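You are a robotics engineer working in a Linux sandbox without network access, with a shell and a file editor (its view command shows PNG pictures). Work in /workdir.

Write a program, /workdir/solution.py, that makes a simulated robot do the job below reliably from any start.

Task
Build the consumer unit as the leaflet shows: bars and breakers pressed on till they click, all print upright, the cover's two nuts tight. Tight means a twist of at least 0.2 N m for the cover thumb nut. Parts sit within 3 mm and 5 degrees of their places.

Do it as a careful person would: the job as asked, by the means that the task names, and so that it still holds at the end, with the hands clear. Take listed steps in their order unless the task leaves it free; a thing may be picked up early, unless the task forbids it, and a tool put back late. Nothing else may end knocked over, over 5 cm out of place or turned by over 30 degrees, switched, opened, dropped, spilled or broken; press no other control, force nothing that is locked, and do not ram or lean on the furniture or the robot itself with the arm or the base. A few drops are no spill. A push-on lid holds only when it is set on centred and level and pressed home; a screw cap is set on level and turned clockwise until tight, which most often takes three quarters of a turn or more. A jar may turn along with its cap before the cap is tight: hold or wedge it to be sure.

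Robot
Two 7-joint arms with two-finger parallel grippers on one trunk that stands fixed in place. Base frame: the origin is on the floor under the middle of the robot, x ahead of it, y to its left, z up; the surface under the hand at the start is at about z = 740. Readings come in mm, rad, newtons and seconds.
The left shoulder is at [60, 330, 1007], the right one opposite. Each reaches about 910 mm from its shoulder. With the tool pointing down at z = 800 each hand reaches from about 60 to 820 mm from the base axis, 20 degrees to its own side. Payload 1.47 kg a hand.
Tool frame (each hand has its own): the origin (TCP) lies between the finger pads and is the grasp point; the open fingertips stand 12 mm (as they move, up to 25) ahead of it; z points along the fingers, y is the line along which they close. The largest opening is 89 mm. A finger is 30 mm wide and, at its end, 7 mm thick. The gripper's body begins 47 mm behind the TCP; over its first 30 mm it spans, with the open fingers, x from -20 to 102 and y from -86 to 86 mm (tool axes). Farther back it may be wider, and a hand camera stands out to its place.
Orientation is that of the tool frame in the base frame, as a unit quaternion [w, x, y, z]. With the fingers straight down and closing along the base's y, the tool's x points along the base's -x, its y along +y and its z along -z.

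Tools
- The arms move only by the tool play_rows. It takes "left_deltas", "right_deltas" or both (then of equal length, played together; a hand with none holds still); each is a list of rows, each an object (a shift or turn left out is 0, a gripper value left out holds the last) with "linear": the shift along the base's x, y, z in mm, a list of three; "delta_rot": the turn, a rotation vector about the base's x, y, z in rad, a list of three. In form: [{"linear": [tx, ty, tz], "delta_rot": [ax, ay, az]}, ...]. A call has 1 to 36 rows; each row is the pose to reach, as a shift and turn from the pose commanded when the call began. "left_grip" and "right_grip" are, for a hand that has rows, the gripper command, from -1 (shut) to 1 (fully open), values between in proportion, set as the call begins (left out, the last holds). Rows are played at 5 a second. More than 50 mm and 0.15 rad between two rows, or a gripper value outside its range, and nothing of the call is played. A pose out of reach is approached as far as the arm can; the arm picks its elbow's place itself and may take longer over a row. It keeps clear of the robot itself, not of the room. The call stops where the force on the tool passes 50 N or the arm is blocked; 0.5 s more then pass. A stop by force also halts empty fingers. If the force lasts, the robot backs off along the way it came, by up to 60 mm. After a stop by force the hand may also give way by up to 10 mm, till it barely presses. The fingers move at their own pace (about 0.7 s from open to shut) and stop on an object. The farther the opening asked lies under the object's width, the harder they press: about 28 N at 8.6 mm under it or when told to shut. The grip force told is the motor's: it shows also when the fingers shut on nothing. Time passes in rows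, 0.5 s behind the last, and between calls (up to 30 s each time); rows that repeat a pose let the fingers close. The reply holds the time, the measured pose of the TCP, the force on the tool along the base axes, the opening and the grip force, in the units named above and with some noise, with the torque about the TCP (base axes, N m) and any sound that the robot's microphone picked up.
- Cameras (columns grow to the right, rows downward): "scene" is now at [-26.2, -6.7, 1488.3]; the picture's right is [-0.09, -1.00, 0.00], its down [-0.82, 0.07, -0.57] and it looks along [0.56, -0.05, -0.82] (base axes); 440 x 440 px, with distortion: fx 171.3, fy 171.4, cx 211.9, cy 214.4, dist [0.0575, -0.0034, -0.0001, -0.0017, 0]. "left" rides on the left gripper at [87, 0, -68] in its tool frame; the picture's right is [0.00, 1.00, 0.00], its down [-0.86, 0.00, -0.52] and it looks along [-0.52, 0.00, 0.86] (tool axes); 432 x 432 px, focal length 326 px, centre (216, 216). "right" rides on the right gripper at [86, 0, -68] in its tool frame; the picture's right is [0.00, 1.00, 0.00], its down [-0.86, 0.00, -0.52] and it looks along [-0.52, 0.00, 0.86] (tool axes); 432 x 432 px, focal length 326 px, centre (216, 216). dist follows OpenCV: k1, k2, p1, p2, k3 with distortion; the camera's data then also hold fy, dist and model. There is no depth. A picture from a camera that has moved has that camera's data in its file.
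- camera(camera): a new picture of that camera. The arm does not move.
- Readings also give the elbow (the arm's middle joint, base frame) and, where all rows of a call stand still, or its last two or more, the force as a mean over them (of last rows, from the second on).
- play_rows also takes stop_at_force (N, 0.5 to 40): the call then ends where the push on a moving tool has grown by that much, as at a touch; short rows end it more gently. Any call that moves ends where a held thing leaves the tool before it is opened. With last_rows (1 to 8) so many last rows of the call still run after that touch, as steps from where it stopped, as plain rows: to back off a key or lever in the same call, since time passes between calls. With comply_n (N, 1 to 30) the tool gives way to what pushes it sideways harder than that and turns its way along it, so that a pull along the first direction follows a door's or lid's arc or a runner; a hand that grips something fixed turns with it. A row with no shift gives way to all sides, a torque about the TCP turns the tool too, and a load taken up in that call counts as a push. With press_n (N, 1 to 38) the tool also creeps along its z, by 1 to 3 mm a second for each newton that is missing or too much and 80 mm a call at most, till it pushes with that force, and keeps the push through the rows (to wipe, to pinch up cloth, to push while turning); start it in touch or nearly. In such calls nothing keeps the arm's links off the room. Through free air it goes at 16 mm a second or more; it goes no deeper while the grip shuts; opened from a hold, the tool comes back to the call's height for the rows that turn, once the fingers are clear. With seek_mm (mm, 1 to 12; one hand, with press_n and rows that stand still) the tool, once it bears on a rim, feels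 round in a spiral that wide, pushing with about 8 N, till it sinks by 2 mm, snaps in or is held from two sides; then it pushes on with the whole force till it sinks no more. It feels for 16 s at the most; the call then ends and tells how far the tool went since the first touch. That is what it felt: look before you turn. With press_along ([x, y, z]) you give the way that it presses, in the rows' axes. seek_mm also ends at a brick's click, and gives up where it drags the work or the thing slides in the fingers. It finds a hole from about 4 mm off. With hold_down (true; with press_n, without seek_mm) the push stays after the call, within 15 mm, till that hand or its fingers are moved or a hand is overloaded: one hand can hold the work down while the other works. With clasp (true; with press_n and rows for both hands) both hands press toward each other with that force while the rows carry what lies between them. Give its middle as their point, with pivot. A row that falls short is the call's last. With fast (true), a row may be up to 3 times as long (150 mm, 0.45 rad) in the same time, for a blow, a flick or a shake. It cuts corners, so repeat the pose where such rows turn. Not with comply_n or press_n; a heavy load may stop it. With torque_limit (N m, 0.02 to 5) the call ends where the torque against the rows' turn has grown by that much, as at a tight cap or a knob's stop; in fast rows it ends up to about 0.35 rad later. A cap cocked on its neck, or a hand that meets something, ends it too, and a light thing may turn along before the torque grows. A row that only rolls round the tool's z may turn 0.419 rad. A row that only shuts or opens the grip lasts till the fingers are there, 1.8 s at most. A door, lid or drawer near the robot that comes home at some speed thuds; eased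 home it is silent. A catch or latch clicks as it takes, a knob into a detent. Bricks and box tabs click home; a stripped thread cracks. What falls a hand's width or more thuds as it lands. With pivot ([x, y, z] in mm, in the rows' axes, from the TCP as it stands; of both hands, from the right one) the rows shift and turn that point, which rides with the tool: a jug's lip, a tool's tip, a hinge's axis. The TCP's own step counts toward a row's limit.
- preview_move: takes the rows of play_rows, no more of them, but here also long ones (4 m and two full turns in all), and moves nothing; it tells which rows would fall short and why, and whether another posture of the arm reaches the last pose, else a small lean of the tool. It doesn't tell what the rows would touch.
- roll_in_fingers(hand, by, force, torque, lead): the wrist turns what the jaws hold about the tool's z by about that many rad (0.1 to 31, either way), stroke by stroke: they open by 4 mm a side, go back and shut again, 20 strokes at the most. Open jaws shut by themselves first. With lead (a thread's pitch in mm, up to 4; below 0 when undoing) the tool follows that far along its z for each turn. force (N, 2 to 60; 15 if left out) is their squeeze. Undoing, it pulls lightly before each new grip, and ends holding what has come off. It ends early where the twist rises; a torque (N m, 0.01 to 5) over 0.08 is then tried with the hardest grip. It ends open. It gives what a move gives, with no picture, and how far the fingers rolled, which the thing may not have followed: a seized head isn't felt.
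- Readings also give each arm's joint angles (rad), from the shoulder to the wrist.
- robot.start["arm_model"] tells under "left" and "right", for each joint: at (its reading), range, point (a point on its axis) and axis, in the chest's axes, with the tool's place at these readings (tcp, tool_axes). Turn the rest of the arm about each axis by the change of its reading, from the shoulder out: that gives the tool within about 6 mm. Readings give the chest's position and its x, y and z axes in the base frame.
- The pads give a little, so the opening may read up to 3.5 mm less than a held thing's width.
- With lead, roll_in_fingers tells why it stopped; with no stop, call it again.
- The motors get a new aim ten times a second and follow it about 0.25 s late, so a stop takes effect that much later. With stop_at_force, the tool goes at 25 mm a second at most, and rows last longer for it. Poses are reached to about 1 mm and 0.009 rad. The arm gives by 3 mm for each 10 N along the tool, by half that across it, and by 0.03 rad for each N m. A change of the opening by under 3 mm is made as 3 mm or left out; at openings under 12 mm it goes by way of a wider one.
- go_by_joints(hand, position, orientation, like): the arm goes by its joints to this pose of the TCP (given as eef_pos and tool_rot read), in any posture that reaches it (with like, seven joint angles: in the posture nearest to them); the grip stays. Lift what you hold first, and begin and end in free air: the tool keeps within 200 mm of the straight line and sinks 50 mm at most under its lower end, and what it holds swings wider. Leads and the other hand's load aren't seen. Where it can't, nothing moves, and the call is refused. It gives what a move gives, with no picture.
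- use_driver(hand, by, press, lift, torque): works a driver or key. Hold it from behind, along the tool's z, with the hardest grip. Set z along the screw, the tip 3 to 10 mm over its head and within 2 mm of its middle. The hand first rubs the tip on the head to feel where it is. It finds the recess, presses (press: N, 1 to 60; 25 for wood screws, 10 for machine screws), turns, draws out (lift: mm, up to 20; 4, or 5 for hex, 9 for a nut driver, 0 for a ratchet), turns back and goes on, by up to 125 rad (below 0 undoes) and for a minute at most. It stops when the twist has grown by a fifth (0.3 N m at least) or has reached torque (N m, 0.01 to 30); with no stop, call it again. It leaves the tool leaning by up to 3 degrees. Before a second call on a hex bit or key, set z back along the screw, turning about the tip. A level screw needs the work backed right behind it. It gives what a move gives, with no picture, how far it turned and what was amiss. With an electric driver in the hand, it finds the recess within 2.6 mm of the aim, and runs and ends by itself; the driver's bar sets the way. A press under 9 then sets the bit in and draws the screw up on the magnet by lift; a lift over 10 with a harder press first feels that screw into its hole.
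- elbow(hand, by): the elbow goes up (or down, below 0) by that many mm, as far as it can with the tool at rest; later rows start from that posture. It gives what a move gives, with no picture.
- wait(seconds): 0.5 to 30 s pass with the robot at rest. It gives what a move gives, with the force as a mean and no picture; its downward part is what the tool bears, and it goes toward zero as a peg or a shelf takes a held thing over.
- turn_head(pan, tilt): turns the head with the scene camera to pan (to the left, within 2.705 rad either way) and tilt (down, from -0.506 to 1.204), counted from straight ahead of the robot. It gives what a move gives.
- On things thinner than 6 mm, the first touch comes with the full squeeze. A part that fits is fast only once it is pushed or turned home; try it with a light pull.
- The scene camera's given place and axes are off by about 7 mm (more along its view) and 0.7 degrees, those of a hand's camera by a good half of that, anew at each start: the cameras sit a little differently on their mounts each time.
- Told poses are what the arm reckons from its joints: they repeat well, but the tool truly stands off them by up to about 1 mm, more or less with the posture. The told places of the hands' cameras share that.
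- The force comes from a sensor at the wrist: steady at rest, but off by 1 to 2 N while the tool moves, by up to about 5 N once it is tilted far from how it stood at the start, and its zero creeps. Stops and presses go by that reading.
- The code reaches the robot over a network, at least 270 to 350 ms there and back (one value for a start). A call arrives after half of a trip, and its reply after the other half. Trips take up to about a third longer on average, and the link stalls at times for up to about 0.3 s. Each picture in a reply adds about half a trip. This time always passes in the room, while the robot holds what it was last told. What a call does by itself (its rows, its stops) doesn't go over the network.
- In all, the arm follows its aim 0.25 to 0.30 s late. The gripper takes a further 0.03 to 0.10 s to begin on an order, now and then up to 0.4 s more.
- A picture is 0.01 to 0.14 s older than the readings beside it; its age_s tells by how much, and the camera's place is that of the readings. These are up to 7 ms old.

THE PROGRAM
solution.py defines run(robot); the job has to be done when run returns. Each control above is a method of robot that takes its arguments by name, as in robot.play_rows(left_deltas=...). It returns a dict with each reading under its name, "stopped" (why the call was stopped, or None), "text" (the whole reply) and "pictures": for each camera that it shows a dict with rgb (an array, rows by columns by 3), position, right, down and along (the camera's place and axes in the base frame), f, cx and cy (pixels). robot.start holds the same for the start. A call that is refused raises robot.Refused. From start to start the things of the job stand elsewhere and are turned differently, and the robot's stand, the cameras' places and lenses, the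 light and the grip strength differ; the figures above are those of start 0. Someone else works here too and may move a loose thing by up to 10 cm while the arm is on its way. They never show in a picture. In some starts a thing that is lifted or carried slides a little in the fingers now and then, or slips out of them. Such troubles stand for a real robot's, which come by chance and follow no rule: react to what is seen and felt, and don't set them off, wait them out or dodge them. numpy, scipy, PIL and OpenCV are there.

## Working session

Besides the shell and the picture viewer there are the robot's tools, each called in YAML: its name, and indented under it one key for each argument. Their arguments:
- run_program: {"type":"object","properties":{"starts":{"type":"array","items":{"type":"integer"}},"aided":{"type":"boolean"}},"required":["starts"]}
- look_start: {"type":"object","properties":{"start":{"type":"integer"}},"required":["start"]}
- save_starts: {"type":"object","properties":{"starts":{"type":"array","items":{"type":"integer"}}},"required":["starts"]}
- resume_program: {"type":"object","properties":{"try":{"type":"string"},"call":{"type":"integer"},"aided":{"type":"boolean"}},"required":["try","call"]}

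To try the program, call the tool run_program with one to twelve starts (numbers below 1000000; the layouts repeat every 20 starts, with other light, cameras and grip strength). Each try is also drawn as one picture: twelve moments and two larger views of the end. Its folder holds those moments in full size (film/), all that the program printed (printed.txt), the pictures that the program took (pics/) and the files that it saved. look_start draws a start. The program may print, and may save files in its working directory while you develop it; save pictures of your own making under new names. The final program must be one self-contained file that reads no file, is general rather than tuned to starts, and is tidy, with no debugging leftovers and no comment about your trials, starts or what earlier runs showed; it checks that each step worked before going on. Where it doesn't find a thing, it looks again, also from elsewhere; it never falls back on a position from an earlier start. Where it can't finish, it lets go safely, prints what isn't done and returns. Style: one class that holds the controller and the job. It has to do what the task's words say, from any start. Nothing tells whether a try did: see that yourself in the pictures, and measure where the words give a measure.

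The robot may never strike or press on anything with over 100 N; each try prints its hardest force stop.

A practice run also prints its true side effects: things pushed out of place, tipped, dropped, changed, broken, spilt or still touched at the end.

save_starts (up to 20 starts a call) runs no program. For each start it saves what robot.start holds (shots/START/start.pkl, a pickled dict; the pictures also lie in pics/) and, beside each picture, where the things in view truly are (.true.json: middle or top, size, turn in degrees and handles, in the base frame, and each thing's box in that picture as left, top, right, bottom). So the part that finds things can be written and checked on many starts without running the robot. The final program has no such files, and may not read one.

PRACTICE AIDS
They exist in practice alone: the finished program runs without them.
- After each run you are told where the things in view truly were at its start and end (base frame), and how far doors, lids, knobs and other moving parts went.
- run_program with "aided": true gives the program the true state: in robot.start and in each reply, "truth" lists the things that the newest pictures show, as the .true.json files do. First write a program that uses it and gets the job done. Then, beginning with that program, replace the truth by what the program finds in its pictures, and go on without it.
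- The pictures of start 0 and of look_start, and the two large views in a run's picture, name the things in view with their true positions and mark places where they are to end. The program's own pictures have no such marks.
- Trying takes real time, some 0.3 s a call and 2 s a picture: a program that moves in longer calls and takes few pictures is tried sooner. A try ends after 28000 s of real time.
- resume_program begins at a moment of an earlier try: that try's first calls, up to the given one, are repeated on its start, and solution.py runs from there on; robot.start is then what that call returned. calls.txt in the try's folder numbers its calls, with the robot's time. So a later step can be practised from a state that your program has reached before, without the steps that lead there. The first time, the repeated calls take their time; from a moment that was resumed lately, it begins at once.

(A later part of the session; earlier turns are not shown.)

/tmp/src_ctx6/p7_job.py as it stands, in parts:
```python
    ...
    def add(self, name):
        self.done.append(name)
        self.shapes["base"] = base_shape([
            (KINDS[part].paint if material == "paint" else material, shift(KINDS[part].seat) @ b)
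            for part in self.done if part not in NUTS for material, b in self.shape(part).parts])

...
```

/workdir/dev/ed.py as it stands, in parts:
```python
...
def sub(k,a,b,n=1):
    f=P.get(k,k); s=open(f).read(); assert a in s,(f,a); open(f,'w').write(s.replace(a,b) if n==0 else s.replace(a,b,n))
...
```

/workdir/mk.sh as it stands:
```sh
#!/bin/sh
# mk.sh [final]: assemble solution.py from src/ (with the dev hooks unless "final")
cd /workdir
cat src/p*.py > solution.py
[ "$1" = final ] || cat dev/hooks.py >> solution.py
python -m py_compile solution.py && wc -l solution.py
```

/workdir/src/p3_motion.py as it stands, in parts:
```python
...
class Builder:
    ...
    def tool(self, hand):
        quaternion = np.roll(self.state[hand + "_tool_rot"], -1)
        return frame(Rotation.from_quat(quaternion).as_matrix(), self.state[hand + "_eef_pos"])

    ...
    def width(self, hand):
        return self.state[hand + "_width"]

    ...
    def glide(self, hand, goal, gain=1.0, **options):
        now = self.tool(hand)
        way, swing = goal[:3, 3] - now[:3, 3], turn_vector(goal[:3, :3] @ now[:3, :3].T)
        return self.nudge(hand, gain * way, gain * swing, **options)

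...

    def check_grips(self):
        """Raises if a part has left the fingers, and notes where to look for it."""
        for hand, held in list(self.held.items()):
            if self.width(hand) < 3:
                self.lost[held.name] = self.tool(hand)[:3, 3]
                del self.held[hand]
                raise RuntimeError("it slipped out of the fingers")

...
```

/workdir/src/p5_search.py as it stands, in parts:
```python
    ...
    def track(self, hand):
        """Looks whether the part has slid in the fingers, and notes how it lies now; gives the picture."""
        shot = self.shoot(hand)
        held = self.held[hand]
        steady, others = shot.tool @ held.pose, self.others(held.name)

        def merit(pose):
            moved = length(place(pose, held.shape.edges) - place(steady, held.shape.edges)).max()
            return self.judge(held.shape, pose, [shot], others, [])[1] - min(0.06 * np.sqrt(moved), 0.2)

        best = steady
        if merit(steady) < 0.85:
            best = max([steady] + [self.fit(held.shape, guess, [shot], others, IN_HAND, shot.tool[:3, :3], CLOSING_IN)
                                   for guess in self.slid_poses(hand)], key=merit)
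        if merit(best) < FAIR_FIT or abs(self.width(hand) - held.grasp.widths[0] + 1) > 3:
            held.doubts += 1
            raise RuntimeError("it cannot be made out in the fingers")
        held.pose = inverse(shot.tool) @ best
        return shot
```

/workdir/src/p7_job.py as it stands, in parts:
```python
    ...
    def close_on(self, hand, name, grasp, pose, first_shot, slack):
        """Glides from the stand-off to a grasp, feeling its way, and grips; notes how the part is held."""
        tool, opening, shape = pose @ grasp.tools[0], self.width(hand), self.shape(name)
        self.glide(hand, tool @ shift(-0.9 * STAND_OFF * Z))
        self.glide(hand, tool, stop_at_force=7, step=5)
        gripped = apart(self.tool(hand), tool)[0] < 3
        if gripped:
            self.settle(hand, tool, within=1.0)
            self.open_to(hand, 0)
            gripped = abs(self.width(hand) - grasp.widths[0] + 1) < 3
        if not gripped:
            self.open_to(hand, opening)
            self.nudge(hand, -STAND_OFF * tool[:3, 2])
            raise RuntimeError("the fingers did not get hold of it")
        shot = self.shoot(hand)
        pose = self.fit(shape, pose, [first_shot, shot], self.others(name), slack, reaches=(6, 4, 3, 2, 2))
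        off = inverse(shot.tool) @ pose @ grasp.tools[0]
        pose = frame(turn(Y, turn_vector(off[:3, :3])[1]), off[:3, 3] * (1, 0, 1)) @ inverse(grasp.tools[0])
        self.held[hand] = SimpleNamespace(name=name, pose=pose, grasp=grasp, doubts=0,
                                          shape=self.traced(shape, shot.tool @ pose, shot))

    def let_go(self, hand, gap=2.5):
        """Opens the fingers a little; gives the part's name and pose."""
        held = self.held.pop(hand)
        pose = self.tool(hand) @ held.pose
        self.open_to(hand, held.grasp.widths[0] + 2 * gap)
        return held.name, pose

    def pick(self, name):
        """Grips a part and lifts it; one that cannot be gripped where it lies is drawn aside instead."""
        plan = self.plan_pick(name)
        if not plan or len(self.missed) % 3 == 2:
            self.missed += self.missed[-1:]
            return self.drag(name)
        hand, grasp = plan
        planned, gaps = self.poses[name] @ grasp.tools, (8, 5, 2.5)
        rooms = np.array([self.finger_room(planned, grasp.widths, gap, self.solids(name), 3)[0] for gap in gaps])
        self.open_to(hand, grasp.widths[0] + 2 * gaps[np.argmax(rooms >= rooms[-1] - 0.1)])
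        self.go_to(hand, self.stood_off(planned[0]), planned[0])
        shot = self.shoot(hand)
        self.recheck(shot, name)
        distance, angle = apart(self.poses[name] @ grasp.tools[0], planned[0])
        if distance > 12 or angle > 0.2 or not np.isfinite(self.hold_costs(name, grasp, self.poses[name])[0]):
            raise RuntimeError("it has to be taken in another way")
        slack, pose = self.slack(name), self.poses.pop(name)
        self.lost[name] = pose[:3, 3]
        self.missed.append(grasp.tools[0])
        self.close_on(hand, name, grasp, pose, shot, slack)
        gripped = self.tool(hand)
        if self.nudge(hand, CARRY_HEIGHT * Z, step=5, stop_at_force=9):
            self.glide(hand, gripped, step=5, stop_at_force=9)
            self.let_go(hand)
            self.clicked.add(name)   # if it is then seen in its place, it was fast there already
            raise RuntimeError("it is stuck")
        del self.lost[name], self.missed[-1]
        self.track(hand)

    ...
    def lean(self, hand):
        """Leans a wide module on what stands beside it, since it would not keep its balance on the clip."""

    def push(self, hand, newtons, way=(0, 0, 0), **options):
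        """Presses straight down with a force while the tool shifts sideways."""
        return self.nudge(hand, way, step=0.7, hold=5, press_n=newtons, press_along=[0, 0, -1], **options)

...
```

```bash
cd /workdir; cat dev/ed.py; python - <<'E'
import sys; sys.path.insert(0,'dev')
from ed import *
sub(7,'''since it would not keep its balance on the clip."""
''','''since it would not keep its balance on the clip."""
        along, across = self.poses["base"][:3, :2].T
        foot = self.tool(hand)[:3, :3] @ self.held[hand].pose[:3, 3]
        self.push(hand, 1, 1.2 * along, swing=0.02 * across, comply_n=4, pivot=foot.tolist())
''')
E
mv dev/hooks3.py dev/hooks3_lean.txt; ./mk.sh; for s in 71 73; do grep -n -B8 -A22 "it is stuck" runs/024_start$s/log.txt | cut -c1-190; echo ------; done
```

```text
import glob
P={k:glob.glob(f'/workdir/src/p{k}*')[0] for k in range(1,8)}
def sub(k,a,b,n=1):
    f=P.get(k,k); s=open(f).read(); assert a in s,(f,a); open(f,'w').write(s.replace(a,b) if n==0 else s.replace(a,b,n))
def between(k,a,b,new):
    """replace from the start of a up to the start of b (None: the end)"""
    f=P.get(k,k); s=open(f).read(); i=s.index(a); j=len(s) if b is None else s.index(b,i+1); open(f,'w').write(s[:i]+new+s[j:])
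1963 solution.py
311-  #287 t492 r play 1x [ -0.7   2.3 -11.4] [-0.019 -0.001  0.005]  -> [553.6, -224.1, 844.9] F [0.5, 0.3, 0.0] T [-0.02, 0.08, -0.02] w 88.500  
312-  #288 t496 r play 14x [  4.   -1.4 -67.7] [-0.     0.005 -0.002] stop_at_force=7 -> [557.5, -224.8, 777.6] F [0.5, 0.2, 0.1] T [-0.02, 0.06, -0.02] w 88.500  
313-  #289 t498 r play 1x [0. 0. 0.] [0. 0. 0.] right_grip=-1.0 -> [557.6, -225.0, 778.3] F [-0.06, 0.11, 1.75] T [-0.04, 0.14, -0.03] w 80.600  
314-  #291 shot right
315-    gripped off [ 0.98  0.   -0.01  0.   -0.16  0.  ] traced 52
316-  #292 t501 r play 19x [ 0.  0. 92.] [0. 0. 0.] stop_at_force=9 -> [555.4, -225.0, 779.9] F [-3.7, -0.3, 3.2] T [-0.06, 0.16, -0.04] w 80.600  stopped in row 3 (right hand): the force on
317-  #293 t502 r play 1x [ 2.2  0.  -1.6] [ 0.002 -0.007  0.003] stop_at_force=9 -> [556.5, -224.9, 779.2] F [-7.6, -0.7, 7.0] T [-0.12, 0.37, -0.02] w 80.600  
318-  #294 t504 r play 1x [0. 0. 0.] [0. 0. 0.] right_grip=0.91 -> [556.4, -224.9, 779.2] F [0.29, 0.33, -0.09] T [-0.01, 0.07, -0.02] w 84.700  
319:TROUBLE advance it is stuck
320-  #295 t506 r play 5x [ 0.   0.  69.5] [0. 0. 0.]  -> [560.2, -225.5, 846.5] F [0.5, 0.3, -0.2] T [-0.03, 0.08, -0.01] w 84.700  
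321-== search @295 []
322- -- look_for main switch
323-  #296 t507 r play 1x [0. 0. 0.] [0. 0. 0.] right_grip=1.0 -> [560.0, -225.3, 846.4] F [0.55, 0.33, -0.16] T [-0.03, 0.09, -0.02] w 88.900  
324-  #297 t509 r go_b  -> [530.2, -282.9, 972.1] F [0.6, 0.2, -0.1] T [-0.01, 0.08, -0.04] w 88.900 [-0.023, -0.23, 0.143, 2.403, -0.096, 0.588, 1.014] 
325-  #299 shot right
326-  #300 t516 r go_b  -> [588.1, -333.2, 953.9] F [1.1, 0.5, -1.5] T [0.15, 0.19, 0.13] w 88.900 [-0.611, 0.759, 0.559, 1.218, 0.269, 1.768, -2.562] 
327-  #302 shot right
328-  #303 t521 r go_b  -> [562.0, -227.3, 888.3] F [0.5, 0.9, 0.8] T [-0.07, -0.04, 0.08] w 88.900 [0.106, 0.749, 0.188, 1.197, -0.148, 1.791, -0.148] 
329-  #304 t525 r go_b  -> [558.8, -108.2, 949.8] F [0.4, 1.1, 3.2] T [0.26, 0.01, -0.03] w 88.900 [0.792, 0.747, -0.134, 1.178, -0.588, 1.812, 2.274] 
330-  #306 shot right
331-    measure base 1 score 0.779 share 1.000 moved [ 0.07 -1.19 -0.19 -0.   -0.   -0.29]
332-    measure leaflet 1 score 0.881 share 0.373 moved [ 9.67  1.38  0.   -0.   -0.   -0.06]
333-    measure earth bar 1 score 0.627 share 0.064 moved [ -0.58   8.69  -0.     0.     0.   -13.37]
334-detect cpu 0.537 [299, 302, 306] missing ['main switch'] {}
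335-    measure main switch 4 score 0.454 share 1.000 moved [ -0.08  -0.49   2.16   0.98 -17.71  -0.39]
336-    tumbled 338 [np.float64(0.62), np.float64(0.62), np.float64(0.25), np.float64(0.24), np.float64(0.22), np.float64(0.2), np.float64(0.18), np.float64(0.17)] [ 558.   -227.53  750.34  
337-== pick @306 main switch []
338-    plan right w 80.000 lean 8.199 tip [ 0.   0.  31.7] cpu 0.620
339-  #307 t542 r play 1x [0. 0. 0.] [0. 0. 0.] right_grip=1.0 -> [558.8, -108.1, 950.0] F [0.56, 1.27, 3.12] T [0.2, 0.0, -0.03] w 88.900  
340-  #308 t544 r go_b  -> [551.0, -211.3, 872.8] F [0.4, 0.7, 0.3] T [-0.07, 0.06, -0.02] w 88.900 [0.358, 0.222, -0.075, 2.058, -0.162, 0.855, 1.691] 
341-  #310 shot right
------
539-  #443 t771 r play 1x [-0.   0.2 -7.7] [-0.    -0.002 -0.001]  -> [697.2, -84.7, 849.0] F [0.1, -0.1, -0.5] T [0.01, 0.01, 0.01] w 88.300  stops so far: 1, the hardest at 50 N
540-  #444 t775 r play 14x [  0.8  -0.1 -68.3] [-0.    -0.002 -0.001] stop_at_force=7 -> [697.8, -84.5, 781.0] F [0.0, 0.2, -0.4] T [-0.04, 0.0, 0.01] w 88.300  stops so far: 1, the hardest 
541-  #445 t776 r play 1x [0. 0. 0.] [0. 0. 0.] right_grip=-1.0 -> [697.8, -84.4, 781.3] F [0.03, -0.01, -0.13] T [-0.04, -0.05, 0.01] w 80.400  stops so far: 1, the hardest at 50 N
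542-  #447 shot right
543-    gripped off [0.27 0.   0.1  0.   0.69 0.  ] traced 79
544-  #448 t781 r play 19x [ 0.  0. 92.] [0. 0. 0.] stop_at_force=9 -> [698.1, -84.1, 826.8] F [0.8, 1.1, -0.3] T [-0.06, -0.1, 0.0] w 45.100  stops so far: 1, the hardest at 50 N | stopped 
545-  #449 t782 r play 10x [ -0.3  -0.3 -45.5] [-0.002  0.004 -0.   ] stop_at_force=9 -> [698.0, -84.1, 826.8] F [-0.6, 0.0, 0.1] T [-0.08, -0.04, -0.01] w 45.100  stops so far: 1, the harde
546-  #450 t784 r play 1x [0. 0. 0.] [0. 0. 0.] right_grip=0.91 -> [698.1, -84.0, 826.8] F [-0.13, 0.28, -0.18] T [-0.02, -0.01, 0.0] w 84.500  stops so far: 1, the hardest at 50 N
547:TROUBLE advance it is stuck
548-  #451 t785 r play 2x [ 0.  0. 20.] [0. 0. 0.]  -> [698.3, -84.0, 847.1] F [0.2, 0.2, 0.0] T [-0.04, 0.03, 0.01] w 84.500  stops so far: 1, the hardest at 50 N
549-== search @451 []
550- -- look_for earth leakage module
551-  #452 t786 r play 1x [0. 0. 0.] [0. 0. 0.] right_grip=1.0 -> [698.2, -84.0, 846.7] F [0.05, 0.0, -0.17] T [-0.01, 0.03, 0.0] w 88.300  stops so far: 1, the hardest at 50 N
552-  #453 t789 r go_b  -> [687.3, -70.9, 979.1] F [-0.1, 0.7, -0.5] T [-0.13, -0.04, -0.03] w 88.300 [0.616, 0.656, -0.145, 1.171, -0.358, 1.215, 1.403] stops so far: 1, the hardest at 50 N
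553-  #455 shot right
554-  #456 t794 r go_b  -> [675.0, -138.2, 911.1] F [0.7, 0.3, -0.1] T [-0.05, 0.12, 0.04] w 88.300 [0.164, 0.677, 0.091, 1.257, 0.185, 1.236, -0.237] stops so far: 1, the hardest at 50 N
555-  #457 t797 r go_b  -> [698.4, -199.1, 949.5] F [0.5, -0.2, -0.2] T [0.06, 0.06, 0.07] w 88.300 [-0.279, 0.707, 0.307, 1.33, 0.738, 1.271, -1.89] stops so far: 1, the hardest at 50 N
556-  #459 shot right
557-  #460 t802 r go_b  -> [626.9, -113.6, 887.0] F [0.3, -0.1, -0.3] T [0.01, 0.07, 0.01] w 88.300 [0.297, 0.672, 0.026, 1.302, 0.124, 1.323, 0.283] stops so far: 1, the hardest at 50 N
558-  #461 t806 r go_b  -> [616.4, -41.2, 962.4] F [0.1, 0.6, -0.3] T [-0.11, -0.01, -0.04] w 88.300 [0.857, 0.639, -0.239, 1.279, -0.501, 1.365, 2.464] stops so far: 1, the hardest at 50 N
559-  #463 shot right
560-    measure base 1 score 0.761 share 1.000 moved [ 0.01  0.55 -0.21  0.   -0.   -0.06]
561-    measure second nut 1 score 0.727 share 1.000 moved [-0.73  2.88  0.   -0.   -0.    9.57]
562-detect cpu 0.345 [455, 459, 463] missing ['earth leakage module'] {}
563-    measure earth leakage module 4 score 0.712 share 1.000 moved [ -0.55  -0.88   5.24  -0.91 -19.33  -0.62]
564-    tumbled 306 [np.float64(0.67), np.float64(0.57), np.float64(0.57), np.float64(0.47), np.float64(0.41), np.float64(0.34), np.float64(0.27), np.float64(0.27)] [697.9  -81.96 752.01  16
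565-== pick @463 earth leakage module []
566-    plan right w 80.000 lean 19.764 tip [-4.07  0.   31.7 ] cpu 0.845
567-  #464 t822 r play 1x [0. 0. 0.] [0. 0. 0.] right_grip=1.0 -> [616.4, -41.2, 962.3] F [0.03, 0.78, 0.04] T [-0.11, -0.02, -0.03] w 88.300  stops so far: 1, the hardest at 50 N
568-  #465 t824 r go_b  -> [702.7, -127.3, 867.3] F [-0.1, -0.2, -0.1] T [0.03, 0.01, 0.0] w 88.300 [0.117, 0.787, 0.129, 1.23, 0.281, 1.108, 1.513] stops so far: 1, the hardest at 50 N
569-  #467 shot right
------
```

```bash
cd /workdir; grep -E "#(448|449) " runs/024_start73/log.txt | cut -c150-700; grep -E "#(292) " runs/024_start71/log.txt | cut -c130-700;  grep -h -o "stopped in row.*" runs/02[14]_*/log.txt | sed -E 's/[0-9.]+/N/g' | cut -c1-220 | sort | uniq -c | sort -rn | head -20
```

```text
ar: 1, the hardest at 50 N | stopped in row 10 (right hand): the held thing left the tool; the commanded pose is now the measured one
 w 45.100  stops so far: 1, the hardest at 50 N | stopped in row 3 (right hand): the force on the tool changed by as much as was asked; the commanded pose now lies on the row's line, as far along as the tool got
04] w 80.600  stopped in row 3 (right hand): the force on the tool changed by as much as was asked; the commanded pose now lies on the row's line, as far along as the tool got
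    235 stopped in row N (right hand): the force on the tool changed by as much as was asked; the commanded pose now lies on the row's line, as far along as the tool got
    135 stopped in row N (left hand): the force on the tool changed by as much as was asked; the commanded pose now lies on the row's line, as far along as the tool got
     11 stopped in row N (right hand): the torque grew by the amount asked; the commanded pose is now the measured one
     10 stopped in row N (right hand): the force on the tool passed its limit at N N (the readings are from after the stop); the commanded pose is now the measured one
      7 stopped in row N (left hand): the torque grew by the amount asked; the commanded pose is now the measured one
      6 stopped in row N (left hand): the force on the tool passed its limit at N N (the readings are from after the stop); the commanded pose is now the measured one
      4 stopped in row N (right hand): the held thing left the tool; the commanded pose is now the measured one
      1 stopped in row N (right hand): the arm was blocked; the commanded pose is now the measured one
```

```bash
cd /workdir; python - <<'E'
import sys; sys.path.insert(0,'dev')
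from ed import *
sub(7,'''            gripped = abs(self.width(hand) - grasp.widths[0] + 1) < 3
''','''            gripped = self.grips(hand, grasp)
''')
sub(7,'''            self.glide(hand, gripped, step=5, stop_at_force=9)
            self.let_go(hand)
            self.clicked.add(name)   # if it is then seen in its place, it was fast there already
            raise RuntimeError("it is stuck")
''','''            if self.grips(hand, grasp):
                self.clicked.add(name)   # if it is then seen in its place, it was fast there already
            self.glide(hand, gripped, step=5, stop_at_force=9)
            self.let_go(hand)
            raise RuntimeError("it does not come up with the hand")
''')
sub(5,'''abs(self.width(hand) - held.grasp.widths[0] + 1) > 3:''','''not self.grips(hand, held.grasp):''')
sub(3,'''    def check_grips(self):''','''    def grips(self, hand, grasp):
        """Whether the fingers stand at a grasp's width, less what the pads give."""
        return abs(self.width(hand) - grasp.widths[0] + 1) < 3

    def check_grips(self):''')
E
./mk.sh
```

```text
1968 solution.py
```

run_program:
  starts: [82,85,87,88,89,94,96,98,93,97,99,83]
  aided: true

```text
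start 82: the program ran to its end; ended at 1909 s after 973 calls; force stops 1, the hardest at 50 N; side effects: none; picture: runs/025_start82/film.png
truly, at the start (base frame, mm): consumer unit base middle [441.0, -100.0, 776.0], turned -91.0 degrees; consumer unit cover middle [364.0, -413.0, 750.0], turned -101.0 degrees; neutral terminal bar middle [288.0, -61.0, 747.0], turned 87.0 degrees; earth terminal bar middle [247.0, 51.0, 747.0], turned 129.0 degrees; insulated busbar middle [233.0, -123.0, 746.0], turned 95.0 degrees; main switch module middle [378.0, 103.0, 758.0], turned 102.0 degrees; earth leakage module middle [421.0, 350.0, 758.0], turned -159.0 degrees; hob breaker module middle [233.0, 230.0, 749.0], turned -135.0 degrees; oven breaker module middle [434.0, 228.0, 749.0], turned 128.0 degrees; socket breaker module middle [496.0, 106.0, 749.0], turned -29.0 degrees; fridge breaker module middle [560.0, 220.0, 749.0], turned -10.0 degrees; light breaker module middle [350.0, 231.0, 749.0], turned 63.0 degrees; cover thumb nut middle [541.0, -303.0, 748.0], turned 125.0 degrees; cover thumb nut middle [665.0, -326.0, 748.0], turned 133.0 degrees
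truly, at the end (base frame, mm): consumer unit base middle [442.0, -101.0, 776.0], turned -92.0 degrees; consumer unit cover middle [442.0, -101.0, 804.0], turned -92.0 degrees; main switch module middle [432.0, -164.0, 782.0], turned -92.0 degrees; earth leakage module middle [433.0, -128.0, 783.0], turned -92.0 degrees; hob breaker module middle [434.0, -101.0, 783.0], turned -92.0 degrees; oven breaker module middle [435.0, -83.0, 783.0], turned -92.0 degrees; socket breaker module middle [435.0, -65.0, 783.0], turned -92.0 degrees; fridge breaker module middle [436.0, -47.0, 783.0], turned -92.0 degrees; light breaker module middle [436.0, -29.0, 782.0], turned -92.0 degrees; cover thumb nut middle [445.0, 0.0, 805.0], turned -157.0 degrees; cover thumb nut middle [439.0, -202.0, 805.0], turned -159.0 degrees

start 85: the program ran to its end; ended at 1900 s after 979 calls; force stops 3, the hardest at 64 N; side effects: none; picture: runs/025_start85/film.png
truly, at the start (base frame, mm): consumer unit base middle [556.0, -68.0, 776.0], turned -86.0 degrees; consumer unit cover middle [478.0, -458.0, 750.0], turned -8.0 degrees; neutral terminal bar middle [376.0, 94.0, 747.0], turned 75.0 degrees; earth terminal bar middle [396.0, -261.0, 747.0], turned -165.0 degrees; insulated busbar middle [382.0, -45.0, 753.0], turned -103.0 degrees; main switch module middle [475.0, 130.0, 758.0], turned -19.0 degrees; earth leakage module middle [713.0, 124.0, 758.0], turned -179.0 degrees; hob breaker module middle [408.0, 429.0, 749.0], turned 7.0 degrees; oven breaker module middle [340.0, 242.0, 749.0], turned -178.0 degrees; socket breaker module middle [638.0, 240.0, 749.0], turned -129.0 degrees; fridge breaker module middle [492.0, 281.0, 749.0], turned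 -173.0 degrees; light breaker module middle [612.0, 126.0, 749.0], turned -78.0 degrees; cover thumb nut middle [539.0, -282.0, 748.0], turned -135.0 degrees; cover thumb nut middle [700.0, -283.0, 748.0], turned -1.0 degrees
truly, at the end (base frame, mm): consumer unit base middle [555.0, -68.0, 776.0], turned -86.0 degrees; consumer unit cover middle [555.0, -68.0, 804.0], turned -86.0 degrees; main switch module middle [552.0, -132.0, 782.0], turned -86.0 degrees; earth leakage module middle [549.0, -96.0, 782.0], turned -86.0 degrees; hob breaker module middle [548.0, -69.0, 783.0], turned -86.0 degrees; oven breaker module middle [547.0, -51.0, 782.0], turned -86.0 degrees; socket breaker module middle [545.0, -33.0, 783.0], turned -86.0 degrees; fridge breaker module middle [544.0, -15.0, 783.0], turned -86.0 degrees; light breaker module middle [542.0, 3.0, 783.0], turned -86.0 degrees; cover thumb nut middle [562.0, -169.0, 805.0], turned -126.0 degrees; cover thumb nut middle [548.0, 33.0, 805.0], turned 3.0 degrees

start 87: the program ran to its end; ended at 1902 s after 966 calls; force stops 2, the hardest at 50 N; side effects: none; picture: runs/025_start87/film.png
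truly, at the start (base frame, mm): consumer unit base middle [497.0, -136.0, 776.0], turned 13.0 degrees; consumer unit cover middle [389.0, -435.0, 750.0], turned -90.0 degrees; neutral terminal bar middle [254.0, -230.0, 747.0], turned 83.0 degrees; earth terminal bar middle [272.0, -58.0, 747.0], turned -89.0 degrees; insulated busbar middle [315.0, -202.0, 753.0], turned -105.0 degrees; main switch module middle [361.0, 359.0, 758.0], turned 27.0 degrees; earth leakage module middle [540.0, 256.0, 758.0], turned -90.0 degrees; hob breaker module middle [237.0, 44.0, 749.0], turned -144.0 degrees; oven breaker module middle [556.0, 81.0, 749.0], turned -161.0 degrees; socket breaker module middle [308.0, 136.0, 749.0], turned -65.0 degrees; fridge breaker module middle [427.0, 158.0, 749.0], turned -74.0 degrees; light breaker module middle [301.0, 246.0, 749.0], turned 5.0 degrees; cover thumb nut middle [626.0, -332.0, 748.0], turned 160.0 degrees; cover thumb nut middle [578.0, -400.0, 748.0], turned -178.0 degrees
truly, at the end (base frame, mm): consumer unit base middle [498.0, -135.0, 776.0], turned 13.0 degrees; consumer unit cover middle [498.0, -135.0, 804.0], turned 13.0 degrees; main switch module middle [561.0, -129.0, 783.0], turned 13.0 degrees; earth leakage module middle [527.0, -137.0, 783.0], turned 13.0 degrees; hob breaker module middle [500.0, -143.0, 783.0], turned -167.0 degrees; oven breaker module middle [482.0, -148.0, 783.0], turned 13.0 degrees; socket breaker module middle [465.0, -152.0, 783.0], turned 13.0 degrees; fridge breaker module middle [447.0, -155.0, 783.0], turned 13.0 degrees; light breaker module middle [429.0, -160.0, 782.0], turned 13.0 degrees; cover thumb nut middle [399.0, -158.0, 805.0], turned 167.0 degrees; cover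 thumb nut middle [596.0, -112.0, 805.0], turned -157.0 degrees

start 88: the program ran to its end; ended at 2003 s after 1009 calls; force stops 0; side effects: none; picture: runs/025_start88/film.png
truly, at the start (base frame, mm): consumer unit base middle [588.0, -51.0, 776.0], turned -19.0 degrees; consumer unit cover middle [460.0, -373.0, 750.0], turned -84.0 degrees; neutral terminal bar middle [351.0, -152.0, 747.0], turned -75.0 degrees; earth terminal bar middle [355.0, 10.0, 747.0], turned -137.0 degrees; insulated busbar middle [418.0, -50.0, 753.0], turned -90.0 degrees; main switch module middle [372.0, 113.0, 758.0], turned 109.0 degrees; earth leakage module middle [683.0, 165.0, 758.0], turned -72.0 degrees; hob breaker module middle [608.0, 346.0, 749.0], turned -141.0 degrees; oven breaker module middle [515.0, 216.0, 749.0], turned -155.0 degrees; socket breaker module middle [393.0, 214.0, 749.0], turned -93.0 degrees; fridge breaker module middle [562.0, 129.0, 749.0], turned -53.0 degrees; light breaker module middle [530.0, 468.0, 749.0], turned 34.0 degrees; cover thumb nut middle [616.0, -305.0, 748.0], turned -73.0 degrees; cover thumb nut middle [642.0, -232.0, 748.0], turned -177.0 degrees
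truly, at the end (base frame, mm): consumer unit base middle [589.0, -51.0, 776.0], turned -20.0 degrees; consumer unit cover middle [590.0, -51.0, 804.0], turned -20.0 degrees; main switch module middle [647.0, -80.0, 782.0], turned -20.0 degrees; earth leakage module middle [613.0, -68.0, 782.0], turned -20.0 degrees; hob breaker module middle [587.0, -59.0, 783.0], turned -20.0 degrees; oven breaker module middle [570.0, -52.0, 783.0], turned -20.0 degrees; socket breaker module middle [553.0, -47.0, 783.0], turned -20.0 degrees; fridge breaker module middle [536.0, -40.0, 783.0], turned -20.0 degrees; light breaker module middle [519.0, -34.0, 783.0], turned -20.0 degrees; cover thumb nut middle [494.0, -17.0, 805.0], turned -26.0 degrees; cover thumb nut middle [685.0, -85.0, 805.0], turned 143.0 degrees

start 89: the program ran to its end; ended at 2019 s after 1029 calls; force stops 1, the hardest at 50 N; side effects: none; picture: runs/025_start89/film.png
truly, at the start (base frame, mm): consumer unit base middle [498.0, -130.0, 776.0], turned -97.0 degrees; consumer unit cover middle [401.0, -481.0, 750.0], turned -160.0 degrees; neutral terminal bar middle [261.0, -269.0, 747.0], turned 68.0 degrees; earth terminal bar middle [340.0, 33.0, 747.0], turned -114.0 degrees; insulated busbar middle [529.0, 80.0, 746.0], turned 175.0 degrees; main switch module middle [457.0, 182.0, 758.0], turned -75.0 degrees; earth leakage module middle [591.0, 187.0, 758.0], turned 105.0 degrees; hob breaker module middle [261.0, 272.0, 749.0], turned -27.0 degrees; oven breaker module middle [310.0, 143.0, 749.0], turned -171.0 degrees; socket breaker module middle [559.0, 314.0, 749.0], turned 160.0 degrees; fridge breaker module middle [296.0, -69.0, 749.0], turned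 -83.0 degrees; light breaker module middle [378.0, 341.0, 749.0], turned -164.0 degrees; cover thumb nut middle [330.0, -258.0, 748.0], turned 53.0 degrees; cover thumb nut middle [670.0, -400.0, 748.0], turned -152.0 degrees
truly, at the end (base frame, mm): consumer unit base middle [499.0, -131.0, 776.0], turned -97.0 degrees; consumer unit cover middle [499.0, -131.0, 804.0], turned -97.0 degrees; main switch module middle [483.0, -192.0, 782.0], turned -97.0 degrees; earth leakage module middle [487.0, -157.0, 783.0], turned -98.0 degrees; hob breaker module middle [491.0, -130.0, 782.0], turned -97.0 degrees; oven breaker module middle [494.0, -112.0, 782.0], turned -97.0 degrees; socket breaker module middle [496.0, -94.0, 783.0], turned -97.0 degrees; fridge breaker module middle [498.0, -76.0, 782.0], turned -97.0 degrees; light breaker module middle [500.0, -58.0, 783.0], turned -97.0 degrees; cover thumb nut middle [512.0, -30.0, 805.0], turned 65.0 degrees; cover thumb nut middle [486.0, -231.0, 805.0], turned -129.0 degrees

start 94: the program ran to its end; ended at 2224 s after 1130 calls; force stops 1, the hardest at 50 N; side effects: none; picture: runs/025_start94/film.png
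truly, at the start (base frame, mm): consumer unit base middle [552.0, -120.0, 776.0], turned -92.0 degrees; consumer unit cover middle [490.0, -417.0, 750.0], turned -134.0 degrees; neutral terminal bar middle [355.0, -206.0, 747.0], turned -16.0 degrees; earth terminal bar middle [390.0, 11.0, 747.0], turned -176.0 degrees; insulated busbar middle [418.0, -100.0, 753.0], turned -90.0 degrees; main switch module middle [644.0, 58.0, 758.0], turned 83.0 degrees; earth leakage module middle [365.0, 249.0, 758.0], turned 7.0 degrees; hob breaker module middle [419.0, 123.0, 749.0], turned 121.0 degrees; oven breaker module middle [658.0, 176.0, 749.0], turned -26.0 degrees; socket breaker module middle [540.0, 148.0, 749.0], turned -134.0 degrees; fridge breaker module middle [344.0, -76.0, 749.0], turned 134.0 degrees; light breaker module middle [526.0, 363.0, 749.0], turned 118.0 degrees; cover thumb nut middle [772.0, -380.0, 748.0], turned -14.0 degrees; cover thumb nut middle [707.0, -44.0, 748.0], turned -137.0 degrees
truly, at the end (base frame, mm): consumer unit base middle [553.0, -121.0, 776.0], turned -92.0 degrees; consumer unit cover middle [553.0, -120.0, 804.0], turned -91.0 degrees; main switch module middle [543.0, -184.0, 782.0], turned -92.0 degrees; earth leakage module middle [544.0, -148.0, 782.0], turned -92.0 degrees; hob breaker module middle [545.0, -121.0, 782.0], turned -92.0 degrees; oven breaker module middle [545.0, -103.0, 783.0], turned -92.0 degrees; socket breaker module middle [546.0, -85.0, 782.0], turned -92.0 degrees; fridge breaker module middle [547.0, -67.0, 782.0], turned -92.0 degrees; light breaker module middle [547.0, -49.0, 783.0], turned -92.0 degrees; cover thumb nut middle [556.0, -20.0, 805.0], turned 0.0 degrees; cover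 thumb nut middle [550.0, -222.0, 805.0], turned -175.0 degrees

start 96: the program ran to its end; ended at 1954 s after 999 calls; force stops 0; side effects: none; picture: runs/025_start96/film.png
truly, at the start (base frame, mm): consumer unit base middle [465.0, -200.0, 776.0], turned -90.0 degrees; consumer unit cover middle [470.0, -591.0, 750.0], turned 124.0 degrees; neutral terminal bar middle [285.0, -371.0, 747.0], turned -134.0 degrees; earth terminal bar middle [302.0, -111.0, 747.0], turned 60.0 degrees; insulated busbar middle [551.0, -21.0, 746.0], turned 180.0 degrees; main switch module middle [623.0, 152.0, 758.0], turned -37.0 degrees; earth leakage module middle [321.0, -222.0, 758.0], turned 85.0 degrees; hob breaker module middle [477.0, 236.0, 749.0], turned 143.0 degrees; oven breaker module middle [228.0, 69.0, 749.0], turned 146.0 degrees; socket breaker module middle [255.0, 229.0, 749.0], turned 5.0 degrees; fridge breaker module middle [392.0, 280.0, 775.0], turned 1.0 degrees; light breaker module middle [375.0, 52.0, 749.0], turned 82.0 degrees; cover thumb nut middle [627.0, -220.0, 748.0], turned 159.0 degrees; cover thumb nut middle [557.0, -400.0, 748.0], turned -54.0 degrees; leaflet middle [789.0, -207.0, 873.0], turned -95.0 degrees
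truly, at the end (base frame, mm): consumer unit base middle [465.0, -201.0, 776.0], turned -90.0 degrees; consumer unit cover middle [466.0, -201.0, 804.0], turned -91.0 degrees; main switch module middle [457.0, -264.0, 783.0], turned -90.0 degrees; earth leakage module middle [457.0, -228.0, 782.0], turned -90.0 degrees; hob breaker module middle [458.0, -201.0, 782.0], turned -90.0 degrees; oven breaker module middle [458.0, -183.0, 783.0], turned -90.0 degrees; socket breaker module middle [458.0, -165.0, 782.0], turned -90.0 degrees; fridge breaker module middle [458.0, -147.0, 783.0], turned -90.0 degrees; light breaker module middle [458.0, -129.0, 783.0], turned -90.0 degrees; cover thumb nut middle [464.0, -302.0, 805.0], turned 144.0 degrees; cover thumb nut middle [466.0, -100.0, 805.0], turned -76.0 degrees

start 98: the program ran to its end; ended at 2141 s after 1072 calls; force stops 1, the hardest at 50 N; side effects: none; picture: runs/025_start98/film.png
truly, at the start (base frame, mm): consumer unit base middle [511.0, -26.0, 776.0], turned -91.0 degrees; consumer unit cover middle [406.0, -348.0, 750.0], turned -174.0 degrees; neutral terminal bar middle [362.0, -117.0, 747.0], turned 76.0 degrees; earth terminal bar middle [306.0, 92.0, 747.0], turned 80.0 degrees; insulated busbar middle [350.0, 148.0, 746.0], turned 91.0 degrees; main switch module middle [594.0, 442.0, 758.0], turned 68.0 degrees; earth leakage module middle [669.0, 6.0, 758.0], turned -171.0 degrees; hob breaker module middle [448.0, 381.0, 749.0], turned -149.0 degrees; oven breaker module middle [640.0, 193.0, 749.0], turned -22.0 degrees; socket breaker module middle [329.0, 430.0, 749.0], turned -80.0 degrees; fridge breaker module middle [428.0, 156.0, 749.0],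 turned 10.0 degrees; light breaker module middle [523.0, 268.0, 749.0], turned -87.0 degrees; cover thumb nut middle [685.0, -243.0, 748.0], turned 65.0 degrees; cover thumb nut middle [657.0, -142.0, 748.0], turned 87.0 degrees
truly, at the end (base frame, mm): consumer unit base middle [512.0, -26.0, 776.0], turned -91.0 degrees; consumer unit cover middle [512.0, -26.0, 804.0], turned -92.0 degrees; main switch module middle [502.0, -89.0, 783.0], turned -92.0 degrees; earth leakage module middle [503.0, -54.0, 783.0], turned -92.0 degrees; hob breaker module middle [504.0, -26.0, 782.0], turned -91.0 degrees; oven breaker module middle [504.0, -8.0, 783.0], turned -91.0 degrees; socket breaker module middle [505.0, 10.0, 783.0], turned -91.0 degrees; fridge breaker module middle [505.0, 28.0, 783.0], turned -91.0 degrees; light breaker module middle [506.0, 46.0, 783.0], turned -91.0 degrees; cover thumb nut middle [509.0, -127.0, 805.0], turned 9.0 degrees; cover thumb nut middle [514.0, 74.0, 805.0], turned 116.0 degrees

start 93: the program ran to its end; ended at 356 s after 208 calls; force stops 0; side effects: none; picture: runs/025_start93/film.png
truly, at the start (base frame, mm): consumer unit base middle [695.0, -109.0, 776.0], turned 98.0 degrees; consumer unit cover middle [571.0, -390.0, 750.0], turned -83.0 degrees; neutral terminal bar middle [510.0, -163.0, 747.0], turned 62.0 degrees; earth terminal bar middle [482.0, 250.0, 747.0], turned -164.0 degrees; insulated busbar middle [683.0, 194.0, 746.0], turned -156.0 degrees; main switch module middle [752.0, 94.0, 758.0], turned 87.0 degrees; earth leakage module middle [613.0, 85.0, 758.0], turned -80.0 degrees; hob breaker module middle [449.0, 28.0, 749.0], turned 158.0 degrees; oven breaker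 module middle [832.0, 215.0, 749.0], turned -102.0 degrees; socket breaker module middle [570.0, 447.0, 749.0], turned -60.0 degrees; fridge breaker module middle [470.0, 141.0, 749.0], turned -87.0 degrees; light breaker module middle [565.0, 373.0, 749.0], turned -60.0 degrees; cover thumb nut middle [841.0, -293.0, 748.0], turned -69.0 degrees
truly, at the end (base frame, mm): consumer unit base middle [695.0, -109.0, 776.0], turned 98.0 degrees; consumer unit cover middle [571.0, -390.0, 750.0], turned -83.0 degrees; neutral terminal bar middle [510.0, -163.0, 747.0], turned 62.0 degrees; earth terminal bar middle [482.0, 250.0, 747.0], turned -164.0 degrees; insulated busbar middle [749.0, -102.0, 758.0], turned -82.0 degrees; main switch module middle [752.0, 94.0, 758.0], turned 87.0 degrees; earth leakage module middle [613.0, 85.0, 758.0], turned -80.0 degrees; hob breaker module middle [449.0, 28.0, 749.0], turned 158.0 degrees; oven breaker module middle [832.0, 215.0, 749.0], turned -102.0 degrees; socket breaker module middle [570.0, 447.0, 749.0], turned -60.0 degrees; fridge breaker module middle [470.0, 141.0, 749.0], turned -87.0 degrees; light breaker module middle [565.0, 373.0, 749.0], turned -60.0 degrees; cover thumb nut middle [718.0, -405.0, 748.0], turned 179.0 degrees; cover thumb nut middle [841.0, -293.0, 748.0], turned -69.0 degrees
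Stopped at the busbar: a pose is out of reach. Not done: busbar, earth bar, neutral bar, main switch, earth leakage module, hob breaker, oven breaker, socket breaker, fridge breaker, light breaker, cover, first nut, second nut.

start 97: the program ran to its end; ended at 2050 s after 1043 calls; force stops 1, the hardest at 51 N; side effects: none; picture: runs/025_start97/film.png
truly, at the start (base frame, mm): consumer unit base middle [515.0, -100.0, 776.0], turned -90.0 degrees; consumer unit cover middle [469.0, -420.0, 750.0], turned 94.0 degrees; neutral terminal bar middle [327.0, 100.0, 747.0], turned -92.0 degrees; earth terminal bar middle [368.0, -223.0, 747.0], turned -70.0 degrees; insulated busbar middle [343.0, -38.0, 746.0], turned -102.0 degrees; main switch module middle [401.0, 145.0, 758.0], turned -89.0 degrees; earth leakage module middle [618.0, 169.0, 758.0], turned -138.0 degrees; hob breaker module middle [268.0, 100.0, 749.0], turned 160.0 degrees; oven breaker module middle [291.0, 205.0, 749.0], turned 113.0 degrees; socket breaker module middle [318.0, 291.0, 749.0], turned -56.0 degrees; fridge breaker module middle [480.0, 267.0, 775.0], turned 52.0 degrees; light breaker module middle [339.0, 396.0, 749.0], turned -80.0 degrees; cover thumb nut middle [681.0, -157.0, 748.0], turned -99.0 degrees; cover thumb nut middle [663.0, 6.0, 748.0], turned -10.0 degrees
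truly, at the end (base frame, mm): consumer unit base middle [515.0, -101.0, 776.0], turned -90.0 degrees; consumer unit cover middle [515.0, -101.0, 804.0], turned -90.0 degrees; main switch module middle [507.0, -164.0, 782.0], turned -90.0 degrees; earth leakage module middle [507.0, -128.0, 782.0], turned -90.0 degrees; hob breaker module middle [507.0, -101.0, 782.0], turned -90.0 degrees; oven breaker module middle [507.0, -83.0, 783.0], turned -90.0 degrees; socket breaker module middle [507.0, -65.0, 783.0], turned -90.0 degrees; fridge breaker module middle [508.0, -47.0, 783.0], turned -90.0 degrees; light breaker module middle [508.0, -29.0, 783.0], turned -90.0 degrees; cover thumb nut middle [515.0, -202.0, 805.0], turned -119.0 degrees; cover thumb nut middle [515.0, 0.0, 805.0], turned 12.0 degrees

start 99: the program ran to its end; ended at 2284 s after 1182 calls; force stops 1, the hardest at 50 N; side effects: none; picture: runs/025_start99/film.png
truly, at the start (base frame, mm): consumer unit base middle [534.0, -16.0, 776.0], turned -164.0 degrees; consumer unit cover middle [455.0, -332.0, 750.0], turned -78.0 degrees; neutral terminal bar middle [326.0, -129.0, 747.0], turned 97.0 degrees; earth terminal bar middle [303.0, 45.0, 747.0], turned 7.0 degrees; insulated busbar middle [368.0, -4.0, 753.0], turned -89.0 degrees; main switch module middle [302.0, 143.0, 758.0], turned 170.0 degrees; earth leakage module middle [548.0, 217.0, 758.0], turned 1.0 degrees; hob breaker module middle [634.0, 338.0, 749.0], turned 169.0 degrees; oven breaker module middle [415.0, 277.0, 749.0], turned -60.0 degrees; socket breaker module middle [432.0, 389.0, 749.0], turned -58.0 degrees; fridge breaker module middle [415.0, 210.0, 749.0], turned 143.0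 degrees; light breaker module middle [295.0, 401.0, 749.0], turned 137.0 degrees; cover thumb nut middle [291.0, -326.0, 748.0], turned -38.0 degrees; cover thumb nut middle [611.0, -210.0, 748.0], turned 116.0 degrees; leaflet middle [813.0, 32.0, 873.0], turned -89.0 degrees
truly, at the end (base frame, mm): consumer unit base middle [534.0, -16.0, 776.0], turned -164.0 degrees; consumer unit cover middle [534.0, -17.0, 804.0], turned -164.0 degrees; main switch module middle [472.0, -25.0, 782.0], turned -164.0 degrees; earth leakage module middle [506.0, -16.0, 783.0], turned -164.0 degrees; hob breaker module middle [532.0, -8.0, 783.0], turned -164.0 degrees; oven breaker module middle [549.0, -3.0, 783.0], turned -164.0 degrees; socket breaker module middle [567.0, 1.0, 783.0], turned -164.0 degrees; fridge breaker module middle [584.0, 6.0, 783.0], turned -164.0 degrees; light breaker module middle [601.0, 11.0, 783.0], turned -164.0 degrees; cover thumb nut middle [631.0, 11.0, 805.0], turned -76.0 degrees; cover thumb nut middle [437.0, -44.0, 805.0], turned 109.0 degrees

start 83: the program ran to its end; ended at 2053 s after 1062 calls; force stops 0; side effects: none; picture: runs/025_start83/film.png
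truly, at the start (base frame, mm): consumer unit base middle [515.0, -100.0, 776.0], turned -90.0 degrees; consumer unit cover middle [432.0, -394.0, 750.0], turned -177.0 degrees; neutral terminal bar middle [317.0, -172.0, 747.0], turned 60.0 degrees; earth terminal bar middle [306.0, 31.0, 747.0], turned 100.0 degrees; insulated busbar middle [383.0, -77.0, 746.0], turned 92.0 degrees; main switch module middle [521.0, 89.0, 758.0], turned -55.0 degrees; earth leakage module middle [418.0, 236.0, 758.0], turned -91.0 degrees; hob breaker module middle [449.0, 381.0, 749.0], turned 149.0 degrees; oven breaker module middle [627.0, 126.0, 749.0], turned 135.0 degrees; socket breaker module middle [391.0, 155.0, 749.0], turned -106.0 degrees; fridge breaker module middle [539.0, 252.0, 749.0], turned -15.0 degrees; light breaker module middle [343.0, 376.0, 749.0], turned -141.0 degrees; cover thumb nut middle [616.0, -406.0, 748.0], turned -32.0 degrees; cover thumb nut middle [666.0, -112.0, 748.0], turned 50.0 degrees; leaflet middle [823.0, -117.0, 873.0], turned -97.0 degrees
truly, at the end (base frame, mm): consumer unit base middle [514.0, -101.0, 776.0], turned -90.0 degrees; consumer unit cover middle [514.0, -101.0, 804.0], turned -91.0 degrees; main switch module middle [506.0, -165.0, 782.0], turned -91.0 degrees; earth leakage module middle [506.0, -129.0, 783.0], turned -91.0 degrees; hob breaker module middle [507.0, -101.0, 783.0], turned -90.0 degrees; oven breaker module middle [506.0, -83.0, 783.0], turned -90.0 degrees; socket breaker module middle [507.0, -65.0, 783.0], turned -90.0 degrees; fridge breaker module middle [507.0, -47.0, 783.0], turned -90.0 degrees; light breaker module middle [507.0, -29.0, 783.0], turned -90.0 degrees; cover thumb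 nut middle [515.0, 0.0, 805.0], turned 0.0 degrees; cover thumb nut middle [514.0, -202.0, 805.0], turned 86.0 degrees
```

```bash
cd /workdir; for d in runs/025_*; do echo $d $(grep -c DONE $d/log.txt) $(tail -1 $d/log.txt); grep TROUBLE $d/log.txt | cut -c1-120 | uniq -c; done
```

```text
runs/025_start82 13 END sim 1909 real 3180 cpu 79 calls 973
runs/025_start83 13 END sim 2052 real 3297 cpu 86 calls 1062
      1 TROUBLE advance it has to be taken in another way
      1 TROUBLE advance the fingers did not get hold of it
      1 TROUBLE advance it has to be taken in another way
runs/025_start85 13 END sim 1900 real 3146 cpu 83 calls 979
      1 TROUBLE advance it has to be taken in another way
runs/025_start87 13 END sim 1902 real 3187 cpu 78 calls 966
runs/025_start88 13 END sim 2003 real 3277 cpu 93 calls 1009
      1 TROUBLE advance the fingers did not get hold of it
      1 TROUBLE advance it slipped out of the fingers
runs/025_start89 13 END sim 2019 real 3263 cpu 83 calls 1029
      1 TROUBLE advance the fingers did not get hold of it
runs/025_start93 0 END sim 355 real 489 cpu 16 calls 208
     13 TROUBLE advance a pose is out of reach
runs/025_start94 13 END sim 2224 real 3475 cpu 92 calls 1130
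      1 TROUBLE advance the fingers did not get hold of it
      2 TROUBLE advance it slipped out of the fingers
      3 TROUBLE advance it has to be taken in another way
runs/025_start96 13 END sim 1954 real 3297 cpu 81 calls 999
      1 TROUBLE advance the socket breaker is no longer where it was
runs/025_start97 13 END sim 2050 real 3314 cpu 93 calls 1043
      4 TROUBLE advance it has to be taken in another way
runs/025_start98 13 END sim 2141 real 3434 cpu 101 calls 1072
      1 TROUBLE advance a pose is out of reach
      1 TROUBLE posture [0.38 0.23 0.1  1.87 0.05 1.02 2.2 ]
      1 TROUBLE advance it slipped out of the fingers
      1 TROUBLE advance it does not stand in its place
      1 TROUBLE advance it has to be taken in another way
runs/025_start99 13 END sim 2284 real 3557 cpu 107 calls 1182
      1 TROUBLE advance it slipped out of the fingers
      1 TROUBLE advance the fingers did not get hold of it
```

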